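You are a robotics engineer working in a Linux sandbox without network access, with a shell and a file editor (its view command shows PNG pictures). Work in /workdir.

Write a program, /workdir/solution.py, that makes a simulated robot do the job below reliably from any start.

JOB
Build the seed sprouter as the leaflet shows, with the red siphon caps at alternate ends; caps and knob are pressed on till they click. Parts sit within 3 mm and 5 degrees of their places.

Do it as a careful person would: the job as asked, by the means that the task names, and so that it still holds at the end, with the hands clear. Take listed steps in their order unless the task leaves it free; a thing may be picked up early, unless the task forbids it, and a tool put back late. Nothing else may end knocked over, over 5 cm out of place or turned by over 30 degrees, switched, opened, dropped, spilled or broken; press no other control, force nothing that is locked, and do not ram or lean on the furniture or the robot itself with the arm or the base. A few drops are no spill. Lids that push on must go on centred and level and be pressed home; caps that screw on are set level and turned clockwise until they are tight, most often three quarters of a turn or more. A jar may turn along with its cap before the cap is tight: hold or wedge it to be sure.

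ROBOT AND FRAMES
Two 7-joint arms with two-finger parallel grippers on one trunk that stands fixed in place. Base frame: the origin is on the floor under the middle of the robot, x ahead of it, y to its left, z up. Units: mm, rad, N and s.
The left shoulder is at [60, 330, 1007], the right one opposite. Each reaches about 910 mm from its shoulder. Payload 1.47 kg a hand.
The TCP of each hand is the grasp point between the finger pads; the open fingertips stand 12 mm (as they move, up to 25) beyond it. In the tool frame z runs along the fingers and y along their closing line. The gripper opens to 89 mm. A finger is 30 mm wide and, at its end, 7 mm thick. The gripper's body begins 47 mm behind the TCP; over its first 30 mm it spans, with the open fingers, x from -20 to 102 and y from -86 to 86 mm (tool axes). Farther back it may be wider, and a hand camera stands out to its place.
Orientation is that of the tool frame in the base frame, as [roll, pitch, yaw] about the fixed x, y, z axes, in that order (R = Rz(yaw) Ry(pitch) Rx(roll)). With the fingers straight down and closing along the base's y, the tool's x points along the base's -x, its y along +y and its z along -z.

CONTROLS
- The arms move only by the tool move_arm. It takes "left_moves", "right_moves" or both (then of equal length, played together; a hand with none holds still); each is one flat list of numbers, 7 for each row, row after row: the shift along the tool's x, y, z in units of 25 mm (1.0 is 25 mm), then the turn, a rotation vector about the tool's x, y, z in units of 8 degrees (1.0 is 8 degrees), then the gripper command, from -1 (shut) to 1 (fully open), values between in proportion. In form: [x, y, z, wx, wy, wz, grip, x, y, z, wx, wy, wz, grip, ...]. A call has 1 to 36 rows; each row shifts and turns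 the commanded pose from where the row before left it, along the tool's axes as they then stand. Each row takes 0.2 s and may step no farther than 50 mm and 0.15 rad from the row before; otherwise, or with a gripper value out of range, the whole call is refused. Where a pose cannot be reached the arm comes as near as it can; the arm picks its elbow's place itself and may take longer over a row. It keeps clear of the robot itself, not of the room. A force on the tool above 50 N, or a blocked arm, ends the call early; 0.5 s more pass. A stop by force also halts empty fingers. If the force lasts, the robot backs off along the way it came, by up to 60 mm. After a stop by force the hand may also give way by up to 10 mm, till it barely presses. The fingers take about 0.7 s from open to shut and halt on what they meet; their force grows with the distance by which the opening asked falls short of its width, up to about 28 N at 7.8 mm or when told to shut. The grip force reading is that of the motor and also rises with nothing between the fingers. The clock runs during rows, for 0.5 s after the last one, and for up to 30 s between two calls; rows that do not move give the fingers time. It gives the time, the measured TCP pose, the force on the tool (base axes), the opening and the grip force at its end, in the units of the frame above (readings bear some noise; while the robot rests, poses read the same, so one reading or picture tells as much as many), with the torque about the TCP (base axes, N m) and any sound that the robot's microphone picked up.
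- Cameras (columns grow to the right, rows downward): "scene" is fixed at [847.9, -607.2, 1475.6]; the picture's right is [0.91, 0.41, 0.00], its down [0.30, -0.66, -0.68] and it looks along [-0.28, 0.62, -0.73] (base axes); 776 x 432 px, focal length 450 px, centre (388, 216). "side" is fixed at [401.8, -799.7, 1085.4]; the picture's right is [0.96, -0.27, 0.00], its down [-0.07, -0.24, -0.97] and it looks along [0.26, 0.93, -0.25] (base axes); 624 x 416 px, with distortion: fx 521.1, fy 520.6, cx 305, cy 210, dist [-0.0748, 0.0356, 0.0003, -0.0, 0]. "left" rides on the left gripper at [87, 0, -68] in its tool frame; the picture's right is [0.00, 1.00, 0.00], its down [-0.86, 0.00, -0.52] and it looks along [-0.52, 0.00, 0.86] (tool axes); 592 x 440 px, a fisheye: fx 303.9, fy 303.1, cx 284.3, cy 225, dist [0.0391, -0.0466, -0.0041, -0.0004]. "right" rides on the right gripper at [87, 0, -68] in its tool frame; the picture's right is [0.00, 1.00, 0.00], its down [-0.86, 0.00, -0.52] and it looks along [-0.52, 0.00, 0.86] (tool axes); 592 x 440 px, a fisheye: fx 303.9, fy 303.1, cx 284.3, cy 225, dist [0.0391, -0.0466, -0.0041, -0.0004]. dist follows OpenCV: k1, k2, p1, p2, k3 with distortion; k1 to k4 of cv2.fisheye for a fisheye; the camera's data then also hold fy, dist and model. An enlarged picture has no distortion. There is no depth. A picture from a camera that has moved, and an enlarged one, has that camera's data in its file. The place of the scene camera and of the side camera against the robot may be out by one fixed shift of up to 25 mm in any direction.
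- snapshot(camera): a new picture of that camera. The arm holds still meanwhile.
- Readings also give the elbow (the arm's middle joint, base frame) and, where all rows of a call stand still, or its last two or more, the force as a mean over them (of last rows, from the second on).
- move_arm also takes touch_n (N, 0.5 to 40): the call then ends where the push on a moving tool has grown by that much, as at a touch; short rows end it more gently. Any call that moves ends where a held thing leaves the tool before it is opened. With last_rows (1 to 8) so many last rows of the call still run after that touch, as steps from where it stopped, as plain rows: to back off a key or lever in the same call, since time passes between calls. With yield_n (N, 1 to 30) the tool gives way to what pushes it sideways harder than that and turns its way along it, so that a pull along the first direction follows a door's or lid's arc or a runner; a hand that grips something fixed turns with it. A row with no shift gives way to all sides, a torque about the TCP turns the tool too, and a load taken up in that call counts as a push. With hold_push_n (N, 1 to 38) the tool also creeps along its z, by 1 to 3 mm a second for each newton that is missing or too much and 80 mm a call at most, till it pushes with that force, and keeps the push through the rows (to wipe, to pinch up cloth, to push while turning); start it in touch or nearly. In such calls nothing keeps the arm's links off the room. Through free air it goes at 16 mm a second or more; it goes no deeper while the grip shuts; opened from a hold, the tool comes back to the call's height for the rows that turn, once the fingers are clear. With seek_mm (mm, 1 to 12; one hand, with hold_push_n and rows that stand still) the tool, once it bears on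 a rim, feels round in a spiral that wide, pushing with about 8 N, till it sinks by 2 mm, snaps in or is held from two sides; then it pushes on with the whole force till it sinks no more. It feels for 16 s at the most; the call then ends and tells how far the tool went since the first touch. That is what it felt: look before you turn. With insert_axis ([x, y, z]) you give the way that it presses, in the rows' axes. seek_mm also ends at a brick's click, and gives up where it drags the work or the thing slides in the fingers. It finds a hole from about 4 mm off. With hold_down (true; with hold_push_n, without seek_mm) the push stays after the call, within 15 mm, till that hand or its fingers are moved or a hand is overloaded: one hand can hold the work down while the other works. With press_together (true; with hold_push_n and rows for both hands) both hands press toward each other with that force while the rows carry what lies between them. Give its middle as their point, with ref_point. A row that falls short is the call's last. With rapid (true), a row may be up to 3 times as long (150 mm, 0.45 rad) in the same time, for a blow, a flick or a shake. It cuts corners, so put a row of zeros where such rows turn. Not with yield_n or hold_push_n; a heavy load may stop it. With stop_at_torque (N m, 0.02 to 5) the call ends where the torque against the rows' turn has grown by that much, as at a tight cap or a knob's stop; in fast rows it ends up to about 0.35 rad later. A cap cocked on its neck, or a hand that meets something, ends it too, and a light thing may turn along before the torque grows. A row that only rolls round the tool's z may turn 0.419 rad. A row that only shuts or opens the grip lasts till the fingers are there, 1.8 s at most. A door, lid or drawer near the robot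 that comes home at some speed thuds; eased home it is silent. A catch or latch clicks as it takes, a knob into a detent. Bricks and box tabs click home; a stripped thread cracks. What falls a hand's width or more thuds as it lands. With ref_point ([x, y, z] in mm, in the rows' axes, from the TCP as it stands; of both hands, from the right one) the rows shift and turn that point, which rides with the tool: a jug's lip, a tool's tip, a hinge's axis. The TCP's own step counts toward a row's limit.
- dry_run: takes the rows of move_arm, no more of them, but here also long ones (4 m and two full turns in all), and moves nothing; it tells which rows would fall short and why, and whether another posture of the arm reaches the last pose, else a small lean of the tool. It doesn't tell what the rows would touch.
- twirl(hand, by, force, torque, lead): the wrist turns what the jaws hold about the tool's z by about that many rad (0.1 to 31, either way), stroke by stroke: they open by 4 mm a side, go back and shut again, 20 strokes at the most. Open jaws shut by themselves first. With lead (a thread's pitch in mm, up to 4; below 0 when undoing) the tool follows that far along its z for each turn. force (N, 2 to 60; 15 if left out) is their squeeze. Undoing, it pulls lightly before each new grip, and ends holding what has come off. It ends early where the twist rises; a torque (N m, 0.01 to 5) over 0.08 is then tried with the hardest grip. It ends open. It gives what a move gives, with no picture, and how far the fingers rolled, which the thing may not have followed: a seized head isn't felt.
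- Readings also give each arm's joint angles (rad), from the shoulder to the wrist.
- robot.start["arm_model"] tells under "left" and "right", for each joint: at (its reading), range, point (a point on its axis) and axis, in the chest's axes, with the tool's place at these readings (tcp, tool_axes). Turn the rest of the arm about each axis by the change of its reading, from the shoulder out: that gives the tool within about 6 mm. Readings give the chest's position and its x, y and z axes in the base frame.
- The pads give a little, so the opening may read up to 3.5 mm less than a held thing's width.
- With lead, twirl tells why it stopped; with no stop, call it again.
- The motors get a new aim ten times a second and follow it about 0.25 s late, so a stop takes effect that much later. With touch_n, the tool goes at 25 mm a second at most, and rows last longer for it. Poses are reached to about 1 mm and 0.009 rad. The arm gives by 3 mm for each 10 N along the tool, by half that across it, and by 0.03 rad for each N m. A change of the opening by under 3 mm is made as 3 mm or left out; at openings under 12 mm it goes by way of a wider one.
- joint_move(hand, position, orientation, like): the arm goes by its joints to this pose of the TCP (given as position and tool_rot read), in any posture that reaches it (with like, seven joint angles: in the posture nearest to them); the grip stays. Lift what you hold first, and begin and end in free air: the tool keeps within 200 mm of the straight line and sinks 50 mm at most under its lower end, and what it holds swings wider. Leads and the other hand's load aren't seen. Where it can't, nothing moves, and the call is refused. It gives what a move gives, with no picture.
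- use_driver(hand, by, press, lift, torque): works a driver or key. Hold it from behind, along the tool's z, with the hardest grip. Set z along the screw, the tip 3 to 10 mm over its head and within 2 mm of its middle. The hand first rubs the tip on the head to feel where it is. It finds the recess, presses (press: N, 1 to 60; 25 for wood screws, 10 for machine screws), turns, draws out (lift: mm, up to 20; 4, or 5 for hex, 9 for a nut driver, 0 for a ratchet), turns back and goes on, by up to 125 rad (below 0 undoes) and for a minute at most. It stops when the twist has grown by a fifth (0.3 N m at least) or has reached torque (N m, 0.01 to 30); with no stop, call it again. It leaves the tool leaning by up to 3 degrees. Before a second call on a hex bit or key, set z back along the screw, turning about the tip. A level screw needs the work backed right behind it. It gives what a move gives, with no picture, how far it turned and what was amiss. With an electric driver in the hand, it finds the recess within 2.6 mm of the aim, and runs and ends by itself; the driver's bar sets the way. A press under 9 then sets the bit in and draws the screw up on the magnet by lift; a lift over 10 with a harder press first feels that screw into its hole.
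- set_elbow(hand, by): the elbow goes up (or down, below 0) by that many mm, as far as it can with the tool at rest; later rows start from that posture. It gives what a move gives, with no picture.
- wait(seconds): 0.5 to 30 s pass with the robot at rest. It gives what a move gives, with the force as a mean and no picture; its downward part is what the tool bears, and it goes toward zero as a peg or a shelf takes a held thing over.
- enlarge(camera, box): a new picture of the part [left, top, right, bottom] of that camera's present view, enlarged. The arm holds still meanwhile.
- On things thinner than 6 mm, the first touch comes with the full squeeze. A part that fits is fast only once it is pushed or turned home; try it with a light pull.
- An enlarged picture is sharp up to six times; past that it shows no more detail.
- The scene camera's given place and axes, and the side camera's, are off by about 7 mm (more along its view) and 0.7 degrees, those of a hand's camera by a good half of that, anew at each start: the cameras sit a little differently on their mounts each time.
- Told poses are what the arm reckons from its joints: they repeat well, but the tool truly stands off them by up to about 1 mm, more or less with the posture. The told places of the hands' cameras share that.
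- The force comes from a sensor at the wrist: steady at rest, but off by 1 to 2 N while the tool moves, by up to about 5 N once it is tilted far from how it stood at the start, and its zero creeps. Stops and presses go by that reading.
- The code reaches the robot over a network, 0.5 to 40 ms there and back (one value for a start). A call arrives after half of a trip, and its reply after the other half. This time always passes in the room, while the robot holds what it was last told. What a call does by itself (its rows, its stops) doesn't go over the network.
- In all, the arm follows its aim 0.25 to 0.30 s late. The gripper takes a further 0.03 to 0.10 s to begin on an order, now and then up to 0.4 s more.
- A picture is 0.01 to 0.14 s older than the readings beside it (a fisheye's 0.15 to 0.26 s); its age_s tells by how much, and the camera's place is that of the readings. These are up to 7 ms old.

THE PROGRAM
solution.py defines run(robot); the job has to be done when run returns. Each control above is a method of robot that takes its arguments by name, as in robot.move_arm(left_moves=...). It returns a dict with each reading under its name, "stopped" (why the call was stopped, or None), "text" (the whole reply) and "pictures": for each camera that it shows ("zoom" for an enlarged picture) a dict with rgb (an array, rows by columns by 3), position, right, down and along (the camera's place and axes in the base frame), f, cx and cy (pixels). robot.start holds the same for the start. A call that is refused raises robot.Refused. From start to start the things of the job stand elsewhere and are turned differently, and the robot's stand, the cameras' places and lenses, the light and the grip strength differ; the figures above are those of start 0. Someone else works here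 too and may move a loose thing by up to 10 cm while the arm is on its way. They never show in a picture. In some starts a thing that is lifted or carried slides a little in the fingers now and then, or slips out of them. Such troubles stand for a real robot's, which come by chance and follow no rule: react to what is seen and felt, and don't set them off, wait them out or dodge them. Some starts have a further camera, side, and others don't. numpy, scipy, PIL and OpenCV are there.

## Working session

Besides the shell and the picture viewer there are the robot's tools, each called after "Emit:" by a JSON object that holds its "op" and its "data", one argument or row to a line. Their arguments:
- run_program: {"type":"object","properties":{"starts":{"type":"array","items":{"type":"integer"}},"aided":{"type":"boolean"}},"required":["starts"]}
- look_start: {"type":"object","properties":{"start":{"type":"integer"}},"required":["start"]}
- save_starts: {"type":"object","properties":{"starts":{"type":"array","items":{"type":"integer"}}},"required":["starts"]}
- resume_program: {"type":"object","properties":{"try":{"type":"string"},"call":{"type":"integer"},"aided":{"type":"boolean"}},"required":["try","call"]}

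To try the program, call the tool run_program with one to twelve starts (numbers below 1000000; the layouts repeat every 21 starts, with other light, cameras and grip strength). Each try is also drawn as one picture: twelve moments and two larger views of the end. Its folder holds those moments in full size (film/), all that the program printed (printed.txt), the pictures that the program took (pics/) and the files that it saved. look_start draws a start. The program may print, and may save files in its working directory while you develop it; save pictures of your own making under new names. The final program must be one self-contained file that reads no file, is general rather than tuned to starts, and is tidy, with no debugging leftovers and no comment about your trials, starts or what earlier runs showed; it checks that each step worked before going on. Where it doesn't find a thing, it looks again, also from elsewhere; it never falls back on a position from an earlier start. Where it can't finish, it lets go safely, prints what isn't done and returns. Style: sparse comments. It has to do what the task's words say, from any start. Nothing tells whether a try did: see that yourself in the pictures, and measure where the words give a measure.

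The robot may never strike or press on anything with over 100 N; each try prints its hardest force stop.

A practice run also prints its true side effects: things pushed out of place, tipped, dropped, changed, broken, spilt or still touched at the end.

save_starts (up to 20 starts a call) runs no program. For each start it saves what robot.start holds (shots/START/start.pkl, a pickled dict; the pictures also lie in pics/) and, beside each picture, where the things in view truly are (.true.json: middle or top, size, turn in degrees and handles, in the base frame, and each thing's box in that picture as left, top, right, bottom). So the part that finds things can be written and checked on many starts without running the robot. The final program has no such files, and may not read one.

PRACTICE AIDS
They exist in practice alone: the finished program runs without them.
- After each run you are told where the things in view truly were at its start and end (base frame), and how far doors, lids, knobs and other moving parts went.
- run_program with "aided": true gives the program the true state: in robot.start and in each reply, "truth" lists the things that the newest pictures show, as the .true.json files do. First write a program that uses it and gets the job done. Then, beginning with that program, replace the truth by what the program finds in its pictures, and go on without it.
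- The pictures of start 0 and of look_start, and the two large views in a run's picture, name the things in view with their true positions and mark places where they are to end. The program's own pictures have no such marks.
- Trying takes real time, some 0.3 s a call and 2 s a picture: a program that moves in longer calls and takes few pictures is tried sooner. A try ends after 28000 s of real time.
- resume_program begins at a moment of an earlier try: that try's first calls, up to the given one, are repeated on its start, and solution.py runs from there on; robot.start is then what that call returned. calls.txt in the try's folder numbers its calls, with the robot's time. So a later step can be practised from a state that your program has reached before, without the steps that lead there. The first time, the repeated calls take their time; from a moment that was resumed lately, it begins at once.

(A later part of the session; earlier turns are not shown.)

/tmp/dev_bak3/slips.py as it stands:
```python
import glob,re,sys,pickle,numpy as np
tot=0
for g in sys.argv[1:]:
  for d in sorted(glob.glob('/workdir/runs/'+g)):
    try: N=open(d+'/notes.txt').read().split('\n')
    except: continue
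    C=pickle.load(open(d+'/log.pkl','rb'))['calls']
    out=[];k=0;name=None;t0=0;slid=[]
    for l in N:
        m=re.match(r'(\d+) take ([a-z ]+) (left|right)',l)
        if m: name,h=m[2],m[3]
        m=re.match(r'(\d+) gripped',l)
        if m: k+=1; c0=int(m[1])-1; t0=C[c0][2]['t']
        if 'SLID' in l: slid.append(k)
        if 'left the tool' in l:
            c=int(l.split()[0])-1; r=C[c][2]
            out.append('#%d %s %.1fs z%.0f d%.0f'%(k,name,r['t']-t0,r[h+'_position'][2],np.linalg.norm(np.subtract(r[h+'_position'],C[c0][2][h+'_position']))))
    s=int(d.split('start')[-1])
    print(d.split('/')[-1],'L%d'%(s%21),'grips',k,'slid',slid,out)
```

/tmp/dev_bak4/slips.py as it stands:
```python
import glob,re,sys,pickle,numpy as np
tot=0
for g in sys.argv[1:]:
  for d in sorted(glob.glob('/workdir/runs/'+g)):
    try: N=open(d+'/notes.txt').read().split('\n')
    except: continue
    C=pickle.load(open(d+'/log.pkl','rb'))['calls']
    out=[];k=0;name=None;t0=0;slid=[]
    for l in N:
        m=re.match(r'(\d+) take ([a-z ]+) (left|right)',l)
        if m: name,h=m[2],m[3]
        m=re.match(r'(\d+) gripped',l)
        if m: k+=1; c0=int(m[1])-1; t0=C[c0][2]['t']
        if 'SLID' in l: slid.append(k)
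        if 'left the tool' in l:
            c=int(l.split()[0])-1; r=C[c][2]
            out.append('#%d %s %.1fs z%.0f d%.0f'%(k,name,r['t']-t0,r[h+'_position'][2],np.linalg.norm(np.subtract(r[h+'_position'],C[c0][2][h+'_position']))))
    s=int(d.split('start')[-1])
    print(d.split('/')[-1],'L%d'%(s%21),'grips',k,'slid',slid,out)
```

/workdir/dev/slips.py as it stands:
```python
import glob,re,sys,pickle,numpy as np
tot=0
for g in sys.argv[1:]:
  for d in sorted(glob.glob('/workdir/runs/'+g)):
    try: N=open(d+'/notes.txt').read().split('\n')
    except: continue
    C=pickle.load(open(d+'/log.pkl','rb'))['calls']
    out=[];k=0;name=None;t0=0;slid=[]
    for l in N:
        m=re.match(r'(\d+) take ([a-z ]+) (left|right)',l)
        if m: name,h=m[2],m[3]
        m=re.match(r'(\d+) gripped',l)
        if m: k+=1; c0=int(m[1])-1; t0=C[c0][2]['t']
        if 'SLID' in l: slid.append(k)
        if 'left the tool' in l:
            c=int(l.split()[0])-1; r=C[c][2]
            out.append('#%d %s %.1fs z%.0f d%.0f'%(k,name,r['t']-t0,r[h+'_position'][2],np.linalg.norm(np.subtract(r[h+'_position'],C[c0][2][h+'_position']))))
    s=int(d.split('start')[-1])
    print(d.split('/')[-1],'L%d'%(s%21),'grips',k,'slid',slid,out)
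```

Emit:
{"op": "run_program", "data": {
  "starts": [129,130,131,132,133,134,135,136,137,138,139,140],
  "aided": true
}}

```text
start 129: the program ran to its end; ended at 717 s after 412 calls; force stops 0; side effects: none; picture: runs/028_start129/film.png
truly, at the start (base frame, mm): drip basin middle [728.0, 133.0, 776.0], turned -90.0 degrees; seed tray middle [739.0, 301.0, 775.0], turned -90.0 degrees; divider middle [732.0, -137.0, 768.0], turned -90.0 degrees; seed tray middle [570.0, 292.0, 775.0], turned 94.0 degrees; divider middle [732.0, -182.0, 768.0], turned -90.0 degrees; seed tray middle [740.0, 463.0, 775.0], turned -90.0 degrees; divider middle [732.0, -227.0, 768.0], turned -90.0 degrees; water tank middle [605.0, 531.0, 775.0], turned 64.0 degrees; sprouter lid middle [736.0, -24.0, 765.0], turned 100.0 degrees; siphon cap middle [548.0, 0.0, 764.0], turned -150.0 degrees; siphon cap middle [527.0, -44.0, 764.0], turned -123.0 degrees; siphon cap middle [645.0, -127.0, 764.0], turned 18.0 degrees; lid knob middle [556.0, -165.0, 767.0], turned -175.0 degrees; sprouter board middle [673.0, 133.0, 752.0], turned -90.0 degrees
truly, at the end (base frame, mm): drip basin middle [577.0, 116.0, 776.0], turned -90.0 degrees; seed tray middle [576.0, 115.0, 843.0], turned -90.0 degrees; divider middle [577.0, 116.0, 809.0], turned -90.0 degrees; seed tray middle [577.0, 116.0, 810.0], turned 90.0 degrees; divider middle [576.0, 115.0, 842.0], turned -90.0 degrees; seed tray middle [576.0, 115.0, 876.0], turned 90.0 degrees; divider middle [577.0, 115.0, 875.0], turned -90.0 degrees; water tank middle [576.0, 115.0, 909.0], turned 90.0 degrees; sprouter lid middle [576.0, 115.0, 931.0], turned 90.0 degrees; siphon cap middle [577.0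, 160.0, 805.0], turned -168.0 degrees; siphon cap middle [576.0, 71.0, 838.0], turned -168.0 degrees; siphon cap middle [576.0, 159.0, 871.0], turned -27.0 degrees; lid knob middle [576.0, 115.0, 942.0], turned -158.0 degrees; door lever middle [389.0, 772.0, 1021.0], turned to -0.0 degrees (shut 0.0, open 40.0)
truly, parts that move: door lever turns from 0 (shut) to 40 (open) degrees: -0 at the start, -0 to -0 on the way, -0 at the end
trouble: the seed tray is not where it was seen
trouble: the fingers missed the divider
calls 412 pictures 99 cpu 76

start 130: the program ran to its end; ended at 836 s after 499 calls; force stops 0; side effects: none; picture: runs/028_start130/film.png
truly, at the start (base frame, mm): drip basin middle [729.0, 170.0, 776.0], turned -90.0 degrees; seed tray middle [756.0, 416.0, 775.0], turned 180.0 degrees; divider middle [734.0, -100.0, 768.0], turned -90.0 degrees; seed tray middle [571.0, 281.0, 775.0], turned -97.0 degrees; divider middle [734.0, -145.0, 768.0], turned -90.0 degrees; seed tray middle [776.0, 588.0, 773.0], turned 12.0 degrees; divider middle [734.0, -190.0, 768.0], turned -90.0 degrees; water tank middle [601.0, 584.0, 774.0], turned -61.0 degrees; sprouter lid middle [700.0, 6.0, 765.0], turned 76.0 degrees; siphon cap middle [530.0, 94.0, 764.0], turned 103.0 degrees; siphon cap middle [559.0, -11.0, 764.0], turned -67.0 degrees; siphon cap middle [552.0, -56.0, 764.0], turned 149.0 degrees; lid knob middle [651.0, -156.0, 767.0], turned 31.0 degrees
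truly, at the end (base frame, mm): drip basin middle [584.0, 100.0, 776.0], turned -90.0 degrees; seed tray middle [583.0, 100.0, 843.0], turned 90.0 degrees; divider middle [584.0, 100.0, 809.0], turned 90.0 degrees; seed tray middle [583.0, 100.0, 810.0], turned -90.0 degrees; divider middle [583.0, 100.0, 842.0], turned -90.0 degrees; seed tray middle [583.0, 100.0, 876.0], turned -89.0 degrees; divider middle [583.0, 100.0, 875.0], turned -89.0 degrees; water tank middle [583.0, 100.0, 909.0], turned -89.0 degrees; sprouter lid middle [583.0, 100.0, 931.0], turned 91.0 degrees; siphon cap middle [584.0, 56.0, 871.0], turned 103.0 degrees; siphon cap middle [583.0, 56.0, 805.0], turned -81.0 degrees; siphon cap middle [583.0, 144.0, 838.0], turned 119.0 degrees; lid knob middle [583.0, 100.0, 942.0], turned 48.0 degrees
truly, parts that move: door lever turns from 0 (shut) to 40 (open) degrees: -0 at the start, -0 to -0 on the way, -0 at the end
trouble: the left hand was stopped on its way
trouble: there is no clear way for the hand
trouble: there is no clear way for the hand
calls 499 pictures 114 cpu 57

start 131: the program ran to its end; ended at 721 s after 415 calls; force stops 0; side effects: none; picture: runs/028_start131/film.png
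truly, at the start (base frame, mm): drip basin middle [729.0, 70.0, 776.0], turned -90.0 degrees; seed tray middle [740.0, 238.0, 775.0], turned -90.0 degrees; divider middle [734.0, -200.0, 768.0], turned -90.0 degrees; seed tray middle [610.0, 238.0, 775.0], turned -90.0 degrees; divider middle [734.0, -245.0, 768.0], turned -90.0 degrees; seed tray middle [745.0, 470.0, 775.0], turned 78.0 degrees; divider middle [734.0, -290.0, 768.0], turned -90.0 degrees; water tank middle [610.0, 400.0, 775.0], turned -90.0 degrees; sprouter lid middle [751.0, -96.0, 765.0], turned 56.0 degrees; siphon cap middle [551.0, -31.0, 764.0], turned -126.0 degrees; siphon cap middle [529.0, -73.0, 764.0], turned -130.0 degrees; siphon cap middle [542.0, -201.0, 764.0], turned -154.0 degrees; lid knob middle [642.0, -172.0, 767.0], turned -106.0 degrees; checked napkin middle [720.0, -442.0, 761.0], its own corners [[727.0, -396.0, 741.0], [617.0, -420.0, 742.0], [745.0, -449.0, 780.0], [809.0, -496.0, 741.0]], 27% lying open
truly, at the end (base frame, mm): drip basin middle [579.0, 59.0, 776.0], turned -90.0 degrees; seed tray middle [579.0, 59.0, 843.0], turned 90.0 degrees; divider middle [578.0, 59.0, 809.0], turned -90.0 degrees; seed tray middle [579.0, 59.0, 810.0], turned -90.0 degrees; divider middle [579.0, 59.0, 842.0], turned -90.0 degrees; seed tray middle [578.0, 59.0, 876.0], turned -90.0 degrees; divider middle [578.0, 59.0, 875.0], turned -90.0 degrees; water tank middle [577.0, 60.0, 909.0], turned -91.0 degrees; sprouter lid middle [577.0, 60.0, 931.0], turned 89.0 degrees; siphon cap middle [579.0, 103.0, 838.0], turned -156.0 degrees; siphon cap middle [578.0, 15.0, 805.0], turned -161.0 degrees; siphon cap middle [578.0, 15.0, 871.0], turned -94.0 degrees; lid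 knob middle [577.0, 60.0, 942.0], turned -106.0 degrees; door lever middle [389.0, 722.0, 1021.0], turned to -0.0 degrees (shut 0.0, open 40.0)
truly, parts that move: door lever turns from 0 (shut) to 40 (open) degrees: -0 at the start, -0 to -0 on the way, -0 at the end
trouble: the seed tray is not where it was seen
calls 415 pictures 94 cpu 60

start 132: the program ran to its end; ended at 631 s after 373 calls; force stops 0; side effects: none; picture: runs/028_start132/film.png
truly, at the start (base frame, mm): drip basin middle [729.0, 220.0, 776.0], turned -90.0 degrees; seed tray middle [740.0, 388.0, 775.0], turned -90.0 degrees; divider middle [734.0, -50.0, 768.0], turned -90.0 degrees; seed tray middle [571.0, 330.0, 775.0], turned 91.0 degrees; divider middle [734.0, -95.0, 768.0], turned -90.0 degrees; seed tray middle [781.0, 590.0, 775.0], turned 127.0 degrees; divider middle [734.0, -140.0, 768.0], turned -90.0 degrees; water tank middle [603.0, 637.0, 773.0], turned -1.0 degrees; sprouter lid middle [734.0, 52.0, 765.0], turned -90.0 degrees; siphon cap middle [576.0, 93.0, 764.0], turned -127.0 degrees; siphon cap middle [647.0, 70.0, 764.0], turned 32.0 degrees; siphon cap middle [603.0, 8.0, 764.0], turned -22.0 degrees; lid knob middle [656.0, -71.0, 767.0], turned -91.0 degrees; sprouter board middle [674.0, 220.0, 752.0], turned -90.0 degrees
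truly, at the end (base frame, mm): drip basin middle [580.0, -100.0, 776.0], turned -90.0 degrees; seed tray middle [580.0, -101.0, 843.0], turned -90.0 degrees; divider middle [580.0, -100.0, 875.0], turned -90.0 degrees; seed tray middle [580.0, -101.0, 810.0], turned 90.0 degrees; divider middle [580.0, -100.0, 809.0], turned -90.0 degrees; seed tray middle [580.0, -100.0, 876.0], turned 90.0 degrees; divider middle [580.0, -100.0, 842.0], turned -90.0 degrees; water tank middle [579.0, -100.0, 909.0], turned -90.0 degrees; sprouter lid middle [579.0, -101.0, 931.0], turned -90.0 degrees; siphon cap middle [580.0, -56.0, 871.0], turned -81.0 degrees; siphon cap middle [580.0, -145.0, 838.0], turned 108.0 degrees; siphon cap middle [580.0, -57.0, 805.0], turned -6.0 degrees; lid knob middle [579.0, -101.0, 942.0], turned -1.0 degrees; sprouter board middle [674.0, 220.0, 752.0], turned -90.0 degrees
truly, parts that move: door lever turns from 0 (shut) to 40 (open) degrees: -0 at the start, -0 to -0 on the way, -0 at the end
calls 373 pictures 79 cpu 43

start 133: the program ran to its end; ended at 627 s after 386 calls; force stops 0; side effects: none; picture: runs/028_start133/film.png
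truly, at the start (base frame, mm): drip basin middle [727.0, 213.0, 776.0], turned -90.0 degrees; seed tray middle [738.0, 381.0, 775.0], turned -90.0 degrees; divider middle [732.0, -57.0, 768.0], turned -90.0 degrees; seed tray middle [588.0, 297.0, 775.0], turned 84.0 degrees; divider middle [732.0, -102.0, 768.0], turned -90.0 degrees; seed tray middle [788.0, 524.0, 775.0], turned 6.0 degrees; divider middle [732.0, -147.0, 768.0], turned -90.0 degrees; water tank middle [606.0, 636.0, 773.0], turned 37.0 degrees; sprouter lid middle [732.0, 45.0, 765.0], turned -90.0 degrees; siphon cap middle [546.0, 144.0, 764.0], turned 80.0 degrees; siphon cap middle [641.0, 102.0, 764.0], turned 100.0 degrees; siphon cap middle [567.0, 4.0, 764.0], turned 178.0 degrees; lid knob middle [616.0, -183.0, 767.0], turned -67.0 degrees; sprouter board middle [672.0, 213.0, 752.0], turned -90.0 degrees
truly, at the end (base frame, mm): drip basin middle [576.0, -35.0, 776.0], turned -90.0 degrees; seed tray middle [576.0, -35.0, 843.0], turned -90.0 degrees; divider middle [576.0, -35.0, 809.0], turned -90.0 degrees; seed tray middle [576.0, -35.0, 810.0], turned 90.0 degrees; divider middle [577.0, -34.0, 842.0], turned -89.0 degrees; seed tray middle [575.0, -35.0, 876.0], turned 90.0 degrees; divider middle [576.0, -35.0, 875.0], turned -90.0 degrees; water tank middle [575.0, -34.0, 909.0], turned -90.0 degrees; sprouter lid middle [574.0, -34.0, 931.0], turned -90.0 degrees; siphon cap middle [576.0, -79.0, 838.0], turned 125.0 degrees; siphon cap middle [576.0, 9.0, 805.0], turned 70.0 degrees; siphon cap middle [575.0, 9.0, 871.0], turned 118.0 degrees; lid knob middle [574.0, -34.0, 942.0], turned 37.0 degrees; sprouter board middle [672.0, 213.0, 752.0], turned -90.0 degrees
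truly, parts that move: door lever turns from 0 (shut) to 40 (open) degrees: -0 at the start, -0 to -0 on the way, -0 at the end
calls 386 pictures 83 cpu 36

start 134: the program ran to its end; ended at 871 s after 501 calls; force stops 0; side effects: none; picture: runs/028_start134/film.png
truly, at the start (base frame, mm): drip basin middle [728.0, 76.0, 776.0], turned -90.0 degrees; seed tray middle [738.0, 244.0, 775.0], turned -90.0 degrees; divider middle [734.0, -194.0, 768.0], turned -90.0 degrees; seed tray middle [608.0, 243.0, 775.0], turned -90.0 degrees; divider middle [734.0, -239.0, 768.0], turned -90.0 degrees; seed tray middle [805.0, 435.0, 775.0], turned 135.0 degrees; divider middle [734.0, -284.0, 768.0], turned -90.0 degrees; water tank middle [589.0, 428.0, 775.0], turned 66.0 degrees; sprouter lid middle [733.0, -92.0, 765.0], turned -90.0 degrees; siphon cap middle [535.0, -40.0, 764.0], turned 67.0 degrees; siphon cap middle [634.0, -106.0, 764.0], turned -115.0 degrees; siphon cap middle [634.0, -203.0, 764.0], turned 64.0 degrees; lid knob middle [565.0, -251.0, 767.0], turned -58.0 degrees
truly, at the end (base frame, mm): drip basin middle [580.0, 36.0, 776.0], turned -89.0 degrees; seed tray middle [580.0, 37.0, 843.0], turned 91.0 degrees; divider middle [580.0, 37.0, 809.0], turned -89.0 degrees; seed tray middle [580.0, 36.0, 810.0], turned -89.0 degrees; divider middle [581.0, 37.0, 842.0], turned -89.0 degrees; seed tray middle [580.0, 36.0, 876.0], turned -89.0 degrees; divider middle [581.0, 37.0, 875.0], turned -89.0 degrees; water tank middle [579.0, 36.0, 909.0], turned -89.0 degrees; sprouter lid middle [579.0, 35.0, 931.0], turned -89.0 degrees; siphon cap middle [581.0, -8.0, 805.0], turned -39.0 degrees; siphon cap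 middle [580.0, 81.0, 838.0], turned 36.0 degrees; siphon cap middle [581.0, -8.0, 871.0], turned 141.0 degrees; lid knob middle [579.0, 35.0, 942.0], turned -28.0 degrees; door lever middle [389.0, 722.0, 1021.0], turned to -0.0 degrees (shut 0.0, open 40.0)
truly, parts that move: door lever turns from 0 (shut) to 40 (open) degrees: -0 at the start, -0 to -0 on the way, -0 at the end
trouble: the right hand was stopped on its way
trouble: the left hand was stopped on its way
calls 501 pictures 109 cpu 71

start 135: the program ran to its end; ended at 739 s after 442 calls; force stops 0; side effects: none; picture: runs/028_start135/film.png
truly, at the start (base frame, mm): drip basin middle [729.0, 120.0, 776.0], turned -90.0 degrees; seed tray middle [740.0, 288.0, 775.0], turned -90.0 degrees; divider middle [734.0, -150.0, 768.0], turned -90.0 degrees; seed tray middle [586.0, 274.0, 775.0], turned 160.0 degrees; divider middle [734.0, -195.0, 768.0], turned -90.0 degrees; seed tray middle [835.0, 478.0, 772.0], turned 76.0 degrees; divider middle [734.0, -240.0, 768.0], turned -90.0 degrees; water tank middle [666.0, 515.0, 775.0], turned -111.0 degrees; sprouter lid middle [734.0, -48.0, 765.0], turned -90.0 degrees; siphon cap middle [587.0, -14.0, 764.0], turned -168.0 degrees; siphon cap middle [561.0, -79.0, 764.0], turned -53.0 degrees; siphon cap middle [632.0, -110.0, 764.0], turned -21.0 degrees; lid knob middle [642.0, -161.0, 767.0], turned -74.0 degrees; sprouter board middle [674.0, 120.0, 752.0], turned -90.0 degrees
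truly, at the end (base frame, mm): drip basin middle [580.0, 101.0, 776.0], turned -90.0 degrees; seed tray middle [580.0, 101.0, 843.0], turned -90.0 degrees; divider middle [581.0, 102.0, 809.0], turned -90.0 degrees; seed tray middle [581.0, 102.0, 810.0], turned 90.0 degrees; divider middle [580.0, 101.0, 842.0], turned -90.0 degrees; seed tray middle [580.0, 101.0, 876.0], turned 90.0 degrees; divider middle [580.0, 101.0, 875.0], turned -90.0 degrees; water tank middle [580.0, 101.0, 909.0], turned -90.0 degrees; sprouter lid middle [580.0, 100.0, 931.0], turned -90.0 degrees; siphon cap middle [581.0, 146.0, 805.0], turned -3.0 degrees; siphon cap middle [580.0, 57.0, 838.0], turned 6.0 degrees; siphon cap middle [580.0, 145.0, 871.0], turned -29.0 degrees; lid knob middle [580.0, 100.0, 942.0], turned -75.0 degrees; door lever middle [389.0, 772.0, 1021.0], turned to -0.0 degrees (shut 0.0, open 40.0)
truly, parts that move: door lever turns from 0 (shut) to 40 (open) degrees: -0 at the start, -0 to -0 on the way, -0 at the end
trouble: the right hand was stopped on its way
calls 442 pictures 97 cpu 61

start 136: the program ran to its end; ended at 624 s after 375 calls; force stops 0; side effects: none; picture: runs/028_start136/film.png
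truly, at the start (base frame, mm): drip basin middle [695.0, 29.0, 776.0], turned -179.0 degrees; seed tray middle [740.0, 188.0, 775.0], turned -90.0 degrees; divider middle [734.0, -250.0, 768.0], turned -90.0 degrees; seed tray middle [610.0, 188.0, 775.0], turned -90.0 degrees; divider middle [734.0, -295.0, 768.0], turned -90.0 degrees; seed tray middle [780.0, 367.0, 775.0], turned 138.0 degrees; divider middle [734.0, -340.0, 768.0], turned -90.0 degrees; water tank middle [592.0, 356.0, 775.0], turned 127.0 degrees; sprouter lid middle [734.0, -148.0, 765.0], turned -90.0 degrees; siphon cap middle [583.0, -14.0, 764.0], turned -160.0 degrees; siphon cap middle [620.0, -133.0, 764.0], turned 164.0 degrees; siphon cap middle [609.0, -227.0, 764.0], turned 44.0 degrees; lid knob middle [657.0, -386.0, 767.0], turned 130.0 degrees; sprouter board middle [674.0, 20.0, 752.0], turned -90.0 degrees
truly, at the end (base frame, mm): drip basin middle [580.0, 10.0, 776.0], turned -90.0 degrees; seed tray middle [579.0, 11.0, 843.0], turned 90.0 degrees; divider middle [580.0, 11.0, 809.0], turned -90.0 degrees; seed tray middle [580.0, 11.0, 810.0], turned -90.0 degrees; divider middle [579.0, 11.0, 842.0], turned -90.0 degrees; seed tray middle [580.0, 10.0, 876.0], turned -90.0 degrees; divider middle [580.0, 11.0, 875.0], turned -90.0 degrees; water tank middle [579.0, 10.0, 909.0], turned 90.0 degrees; sprouter lid middle [579.0, 10.0, 931.0], turned -90.0 degrees; siphon cap middle [580.0, -34.0, 871.0], turned -113.0 degrees; siphon cap middle [580.0, -33.0, 805.0], turned -148.0 degrees; siphon cap middle [580.0, 55.0, 838.0], turned 118.0 degrees; lid knob middle [579.0, 10.0, 942.0], turned 130.0 degrees; door middle [100.0, 672.0, 999.0], turned to 0.0 degrees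 (shut 0.0, open 100.0)
truly, parts that move: door turns from 0 (shut) to 100 (open) degrees: 0 at the start, 0 to 0 on the way, 0 at the end; door lever turns from 0 (shut) to 40 (open) degrees: -0 at the start, -0 to -0 on the way, -0 at the end
calls 375 pictures 80 cpu 42

start 137: the program ran to its end; ended at 613 s after 357 calls; force stops 0; side effects: none; picture: runs/028_start137/film.png
truly, at the start (base frame, mm): drip basin middle [649.0, 225.0, 776.0], turned 1.0 degrees; seed tray middle [740.0, 388.0, 775.0], turned -90.0 degrees; divider middle [734.0, -50.0, 768.0], turned -90.0 degrees; seed tray middle [577.0, 361.0, 775.0], turned 92.0 degrees; divider middle [734.0, -95.0, 768.0], turned -90.0 degrees; seed tray middle [808.0, 562.0, 775.0], turned -105.0 degrees; divider middle [734.0, -140.0, 768.0], turned -90.0 degrees; water tank middle [596.0, 574.0, 775.0], turned 151.0 degrees; sprouter lid middle [734.0, 52.0, 765.0], turned -90.0 degrees; siphon cap middle [555.0, 175.0, 764.0], turned -99.0 degrees; siphon cap middle [636.0, 28.0, 764.0], turned 90.0 degrees; siphon cap middle [569.0, 12.0, 764.0], turned 150.0 degrees; lid knob middle [568.0, -55.0, 767.0], turned 34.0 degrees; sprouter board middle [674.0, 220.0, 752.0], turned -90.0 degrees
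truly, at the end (base frame, mm): drip basin middle [580.0, -100.0, 776.0], turned -90.0 degrees; seed tray middle [579.0, -100.0, 843.0], turned -90.0 degrees; divider middle [579.0, -99.0, 875.0], turned -90.0 degrees; seed tray middle [579.0, -100.0, 810.0], turned 90.0 degrees; divider middle [579.0, -99.0, 809.0], turned -90.0 degrees; seed tray middle [579.0, -99.0, 876.0], turned 90.0 degrees; divider middle [579.0, -99.0, 842.0], turned -90.0 degrees; water tank middle [579.0, -100.0, 909.0], turned 90.0 degrees; sprouter lid middle [579.0, -100.0, 931.0], turned -90.0 degrees; siphon cap middle [579.0, -55.0, 871.0], turned -160.0 degrees; siphon cap middle [579.0, -144.0, 838.0], turned 106.0 degrees; siphon cap middle [579.0, -56.0, 805.0], turned 165.0 degrees; lid knob middle [579.0, -100.0, 942.0], turned 4.0 degrees; sprouter board middle [674.0, 220.0, 752.0], turned -90.0 degrees
truly, parts that move: door lever turns from 0 (shut) to 40 (open) degrees: -0 at the start, -0 to -0 on the way, -0 at the end
calls 357 pictures 79 cpu 41

start 138: the program ran to its end; ended at 629 s after 380 calls; force stops 0; side effects: none; picture: runs/028_start138/film.png
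truly, at the start (base frame, mm): drip basin middle [727.0, 24.0, 776.0], turned -91.0 degrees; seed tray middle [740.0, 192.0, 775.0], turned -91.0 degrees; divider middle [730.0, -246.0, 768.0], turned -91.0 degrees; seed tray middle [610.0, 193.0, 775.0], turned -91.0 degrees; divider middle [729.0, -291.0, 768.0], turned -91.0 degrees; seed tray middle [777.0, 438.0, 774.0], turned -108.0 degrees; divider middle [729.0, -336.0, 768.0], turned -91.0 degrees; water tank middle [619.0, 399.0, 775.0], turned 73.0 degrees; sprouter lid middle [731.0, -144.0, 765.0], turned -91.0 degrees; siphon cap middle [581.0, -30.0, 764.0], turned 53.0 degrees; siphon cap middle [654.0, -147.0, 764.0], turned 165.0 degrees; siphon cap middle [544.0, -183.0, 764.0], turned -59.0 degrees; lid knob middle [627.0, -350.0, 767.0], turned 16.0 degrees; sprouter board middle [672.0, 25.0, 752.0], turned -91.0 degrees; checked napkin middle [720.0, -492.0, 761.0], its own corners [[727.0, -446.0, 741.0], [617.0, -470.0, 742.0], [745.0, -499.0, 780.0], [809.0, -546.0, 741.0]], 27% lying open
truly, at the end (base frame, mm): drip basin middle [576.0, 6.0, 776.0], turned -91.0 degrees; seed tray middle [575.0, 6.0, 843.0], turned 89.0 degrees; divider middle [576.0, 6.0, 809.0], turned -91.0 degrees; seed tray middle [575.0, 6.0, 810.0], turned -91.0 degrees; divider middle [575.0, 6.0, 842.0], turned -91.0 degrees; seed tray middle [575.0, 6.0, 876.0], turned -91.0 degrees; divider middle [574.0, 6.0, 875.0], turned -90.0 degrees; water tank middle [574.0, 5.0, 909.0], turned 89.0 degrees; sprouter lid middle [574.0, 4.0, 931.0], turned -91.0 degrees; siphon cap middle [574.0, -38.0, 871.0], turned 97.0 degrees; siphon cap middle [575.0, -38.0, 805.0], turned -107.0 degrees; siphon cap middle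 [576.0, 50.0, 838.0], turned 1.0 degrees; lid knob middle [574.0, 4.0, 942.0], turned 61.0 degrees; door lever middle [389.0, 672.0, 1021.0], turned to -0.0 degrees (shut 0.0, open 40.0); door middle [100.0, 672.0, 999.0], turned to 0.0 degrees (shut 0.0, open 100.0)
truly, parts that move: door lever turns from 0 (shut) to 40 (open) degrees: -0 at the start, -0 to -0 on the way, -0 at the end; door turns from 0 (shut) to 100 (open) degrees: 0 at the start, 0 to 0 on the way, 0 at the end
calls 380 pictures 79 cpu 40

start 139: the program ran to its end; ended at 792 s after 466 calls; force stops 0; side effects: none; picture: runs/028_start139/film.png
truly, at the start (base frame, mm): drip basin middle [699.0, 180.0, 776.0], turned -96.0 degrees; seed tray middle [740.0, 338.0, 775.0], turned -90.0 degrees; divider middle [734.0, -100.0, 768.0], turned -90.0 degrees; seed tray middle [610.0, 338.0, 775.0], turned -90.0 degrees; divider middle [734.0, -145.0, 768.0], turned -90.0 degrees; seed tray middle [761.0, 516.0, 775.0], turned -59.0 degrees; divider middle [734.0, -190.0, 768.0], turned -90.0 degrees; water tank middle [592.0, 539.0, 775.0], turned -162.0 degrees; sprouter lid middle [739.0, 36.0, 765.0], turned -174.0 degrees; siphon cap middle [565.0, 28.0, 764.0], turned 92.0 degrees; siphon cap middle [645.0, -24.0, 764.0], turned 1.0 degrees; siphon cap middle [555.0, -125.0, 764.0], turned -144.0 degrees; lid knob middle [598.0, -102.0, 767.0], turned -166.0 degrees; sprouter board middle [674.0, 170.0, 752.0], turned -90.0 degrees
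truly, at the end (base frame, mm): drip basin middle [580.0, 88.0, 776.0], turned -90.0 degrees; seed tray middle [580.0, 87.0, 843.0], turned 90.0 degrees; divider middle [580.0, 87.0, 809.0], turned -90.0 degrees; seed tray middle [580.0, 88.0, 810.0], turned -90.0 degrees; divider middle [580.0, 87.0, 842.0], turned -89.0 degrees; seed tray middle [580.0, 87.0, 876.0], turned -89.0 degrees; divider middle [580.0, 87.0, 875.0], turned -90.0 degrees; water tank middle [579.0, 87.0, 909.0], turned 91.0 degrees; sprouter lid middle [579.0, 87.0, 931.0], turned 91.0 degrees; siphon cap middle [580.0, 43.0, 871.0], turned 142.0 degrees; siphon cap middle [580.0, 44.0, 805.0], turned 107.0 degrees; siphon cap middle [579.0, 131.0, 838.0], turned 111.0 degrees; lid knob middle [579.0, 87.0, 942.0], turned -150.0 degrees
truly, parts that move: door lever turns from 0 (shut) to 40 (open) degrees: -0 at the start, -0 to -0 on the way, -0 at the end
trouble: the right hand was stopped on its way
trouble: the right hand was stopped on its way
calls 466 pictures 106 cpu 74

start 140: the program ran to its end; ended at 822 s after 478 calls; force stops 0; side effects: none; picture: runs/028_start140/film.png
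truly, at the start (base frame, mm): drip basin middle [593.0, 179.0, 776.0], turned 147.0 degrees; seed tray middle [740.0, 338.0, 775.0], turned -90.0 degrees; divider middle [734.0, -100.0, 768.0], turned -90.0 degrees; seed tray middle [610.0, 338.0, 775.0], turned -90.0 degrees; divider middle [734.0, -145.0, 768.0], turned -90.0 degrees; seed tray middle [761.0, 593.0, 773.0], turned 124.0 degrees; divider middle [734.0, -190.0, 768.0], turned -90.0 degrees; water tank middle [588.0, 514.0, 775.0], turned 78.0 degrees; sprouter lid middle [734.0, 2.0, 765.0], turned -90.0 degrees; siphon cap middle [546.0, 15.0, 764.0], turned -180.0 degrees; siphon cap middle [570.0, -29.0, 764.0], turned 147.0 degrees; siphon cap middle [611.0, -112.0, 764.0], turned -74.0 degrees; lid knob middle [741.0, -288.0, 751.0], turned 155.0 degrees; sprouter board middle [674.0, 170.0, 752.0], turned -90.0 degrees
truly, at the end (base frame, mm): drip basin middle [582.0, 90.0, 776.0], turned 90.0 degrees; seed tray middle [582.0, 91.0, 843.0], turned 91.0 degrees; divider middle [582.0, 91.0, 809.0], turned -89.0 degrees; seed tray middle [582.0, 91.0, 810.0], turned -89.0 degrees; divider middle [582.0, 91.0, 842.0], turned -90.0 degrees; seed tray middle [581.0, 91.0, 876.0], turned -89.0 degrees; divider middle [582.0, 91.0, 875.0], turned -90.0 degrees; water tank middle [581.0, 90.0, 909.0], turned 91.0 degrees; sprouter lid middle [582.0, 90.0, 931.0], turned -89.0 degrees; siphon cap middle [582.0, 47.0, 871.0], turned -115.0 degrees; siphon cap middle [582.0, 47.0, 805.0], turned 133.0 degrees; siphon cap middle [581.0, 135.0, 838.0], turned -134.0 degrees; lid knob middle [582.0, 90.0, 942.0], turned 117.0 degrees
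truly, parts that move: door lever turns from 0 (shut) to 40 (open) degrees: -0 at the start, -0 to -0 on the way, -0 at the end
trouble: the seed tray is not where it was seen
calls 478 pictures 104 cpu 67
```

```bash
cd /workdir; for s in 130 129; do echo "== $s"; grep -n -B9 -A6 -E "TROUBLE (there|the fingers)" runs/028_start$s/notes.txt | cut -c1-250; done; python3 dev/slips.py '028_*'
```

```text
== 130
446-369 survey [677.4 168.8 741.2] ((knob [654.0 -158.0 757.0] 0.70) (lid [702.0 5.0 759.0] 0.60))
447-370 move left [380.2 329.9 1057.1] [-1.4 -1.8 2.1 -0.3 0.3 0.1] [-0.1 0.8 -0.2] 88.80  {}
448-371 move right [680.8 -15.7 948.5] [0.8 -3.9 0.4 -0.5 0.5 0.1] [0.7 0.6 -0.6] 88.80  {}
449-372 refit lid 0 0.77 94 [700.7 7.2 756.3] [1.4 1.6 -2.2 0.1 0.3 0.0] <81>
450-373 move right [380.0 -330.1 1057.1] [-3.7 -3.2 1.9 0.1 0.3 -0.3] [0.6 0.9 -0.4] 88.80  {}
451-374 move left [675.3 14.6 959.8] [2.3 0.5 0.4 0.5 -0.2 0.5] [-0.4 0.9 -0.1] 88.80  {}
452-375 refit lid 0 0.63 116 [699.2 5.0 757.1] [-2.5 0.9 0.8 0.4 0.2 -0.1] <82>
453-375 take lid left 7.59 [702.5 8.3 792.3]
454-376 move left [675.3 14.6 959.8] [2.3 0.5 0.3 0.5 -0.2 0.5] [-0.4 0.9 -0.1] 22.80  {}
455:376 TROUBLE there is no clear way for the hand
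456-377 move left [661.1 21.9 999.8] [2.3 1.0 -0.1 0.6 -0.2 0.5] [-0.3 0.8 0.0] 22.80  {}
457-378 move left [380.2 329.9 1057.1] [-1.1 -0.8 2.1 -0.1 0.3 0.3] [-0.1 0.6 -0.2] 22.80  {}
458-379 move right [523.6 -170.3 1030.7] [-3.3 -2.8 0.0 0.0 0.6 -0.0] [0.5 2.0 -0.4] 88.80  {}
459-381 move right [623.9 -50.5 1030.7] [-3.2 -3.2 -0.8 0.1 0.6 -0.1] [0.7 1.9 -0.5] 88.80  {}
460-383 move right [380.0 -330.1 1057.1] [-3.3 -3.4 2.0 -0.0 0.6 -0.3] [0.4 0.8 -0.3] 88.80  {}
461-384 move left [533.7 88.3 1030.6] [-1.6 -0.1 0.0 -0.4 0.1 0.4] [0.3 0.9 -0.4] 88.80  {}
--
469-394 move left [380.2 329.9 1057.1] [-0.2 -1.8 2.7 -0.2 0.1 0.5] [-0.1 0.8 -0.2] 88.80  {}
470-395 unwind left [-0.4 -0.4 0.0 -0.2 -0.0 -0.0] [0.0 0.0 0.0 0.0 0.0 0.0 0.0] None
471-396 move right [678.9 -16.2 948.7] [0.8 -3.8 0.2 -0.3 0.3 -0.2] [0.6 1.1 -0.5] 88.80  {}
472-397 refit lid 0 0.77 94 [700.9 7.2 756.5] [1.0 0.9 -2.7 0.7 1.0 0.1] <83>
473-398 move right [380.0 -330.1 1057.1] [-3.4 -3.5 2.3 0.1 0.7 -0.2] [0.3 0.9 -0.3] 88.80  {}
474-399 move left [666.3 -5.4 956.6] [-0.0 0.4 0.2 -0.1 -0.1 0.1] [-0.1 0.7 -0.2] 88.80  {}
475-400 refit lid 0 0.76 94 [701.7 6.9 757.5] [-0.1 -0.8 1.0 0.0 -0.2 -0.2] <84>
476-400 take lid left 8.01 [704.7 10.1 792.7]
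477-401 move left [666.3 -5.4 956.6] [-0.0 0.3 0.1 -0.1 -0.1 0.1] [-0.2 0.7 -0.1] 22.80  {}
478:401 TROUBLE there is no clear way for the hand
479-402 move left [652.3 2.3 996.6] [0.3 0.0 -0.1 -0.1 -0.1 0.1] [-0.4 0.9 -0.3] 22.80  {}
480-403 move left [380.2 329.9 1057.1] [-0.6 0.2 -0.1 -0.1 -0.1 0.1] [-0.4 0.9 0.0] 22.80  {}
481-404 move right [523.6 -170.3 1030.7] [-3.2 -3.2 -0.4 0.1 0.4 -0.1] [0.5 1.7 -0.3] 88.80  {}
482-406 move right [623.9 -50.5 1030.7] [-2.6 -4.1 -1.4 0.1 0.5 -0.2] [0.5 1.7 -0.1] 88.80  {}
483-408 move right [380.0 -330.1 1057.1] [-3.7 -2.9 2.2 0.1 0.5 0.1] [0.2 1.0 -0.2] 88.80  {}
484-409 move left [533.7 88.3 1030.6] [-0.1 -0.3 -0.4 -0.0 -0.2 -0.1] [0.1 1.1 -0.5] 88.40  {}
== 129
95-92 take divider right 8.07 [728.9 -135.6 790.0]
96-93 move right [708.3 -129.2 860.2] [-0.1 0.9 -0.6 0.1 0.1 0.1] [-0.2 0.3 0.1] 15.60  {}
97-94 move right [728.9 -135.6 820.0] [0.0 0.2 -0.1 0.2 0.1 0.0] [-0.2 0.0 0.1] 15.60  {}
98-95 refit divider 0 0.48 59 [729.5 -137.7 752.1] [1.9 1.1 -0.5 -0.5 -4.2 0.1] <15>
99-96 move right [727.4 -136.3 819.4] [0.1 0.2 -0.2 0.0 0.1 0.2] [-0.1 0.0 0.0] 15.60  {}
100-97 move right [727.4 -136.3 789.4] [0.1 0.2 -0.8 0.0 0.1 0.2] [-0.1 1.0 0.3] 15.60  {touch_n: 6}
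101-98 move right [727.4 -136.3 789.4] [-0.0 -0.2 -0.9 0.2 0.1 0.2] [0.1 1.5 0.2] 14.40  {}
102-98 gripped 14.40 [0.1 1.5 0.2] [-0.1 -0.4 -0.8 0.0 0.0 0.2]
103-99 move right [727.4 -136.3 789.4] [0.0 0.1 -0.7 0.2 0.2 0.4] [0.5 1.8 0.2] 15.30  {}
104:99 TROUBLE the fingers missed the divider
105-100 move right [727.4 -136.3 829.4] [-0.4 0.7 -0.6 0.1 0.2 0.4] [-0.1 0.1 -0.4] 14.70  {}
106-101 move right [518.6 -206.2 1029.1] [-0.3 0.1 0.4 0.3 -0.1 0.2] [0.0 0.1 -0.3] 88.80  {}
107-103 move right [619.0 -86.5 1029.1] [-0.1 0.6 -0.3 0.1 0.1 0.2] [-0.3 0.3 -0.4] 88.80  {}
108-105 move right [380.1 -329.8 1056.9] [-1.0 -0.1 -0.5 0.0 0.0 -0.0] [0.0 0.1 -0.2] 88.80  {}
109-106 move left [525.3 55.6 1022.3] [0.8 0.7 -0.1 0.2 0.2 -0.0] [0.5 0.2 -0.4] 88.80  {}
110-108 move left [525.8 215.6 1022.3] [0.6 0.2 0.1 0.2 0.1 -0.0] [0.5 -0.2 -0.2] 88.80  {}
028_start129 L3 grips 15 slid [1, 15] []
028_start130 L4 grips 17 slid [13, 15] ['#14 lid 3.1s z964 d172']
028_start131 L5 grips 15 slid [] []
028_start132 L6 grips 14 slid [5] []
028_start133 L7 grips 15 slid [] []
028_start134 L8 grips 19 slid [9] ['#5 siphon cap 3.5s z879 d118', '#15 water tank 3.0s z818 d136']
028_start135 L9 grips 16 slid [4, 12, 13] ['#3 divider 3.7s z861 d161']
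028_start136 L10 grips 14 slid [] []
028_start137 L11 grips 14 slid [8] []
028_start138 L12 grips 14 slid [] []
028_start139 L13 grips 17 slid [11] ['#7 divider 4.1s z929 d221', '#8 divider 3.8s z907 d123']
028_start140 L14 grips 19 slid [6] []
```

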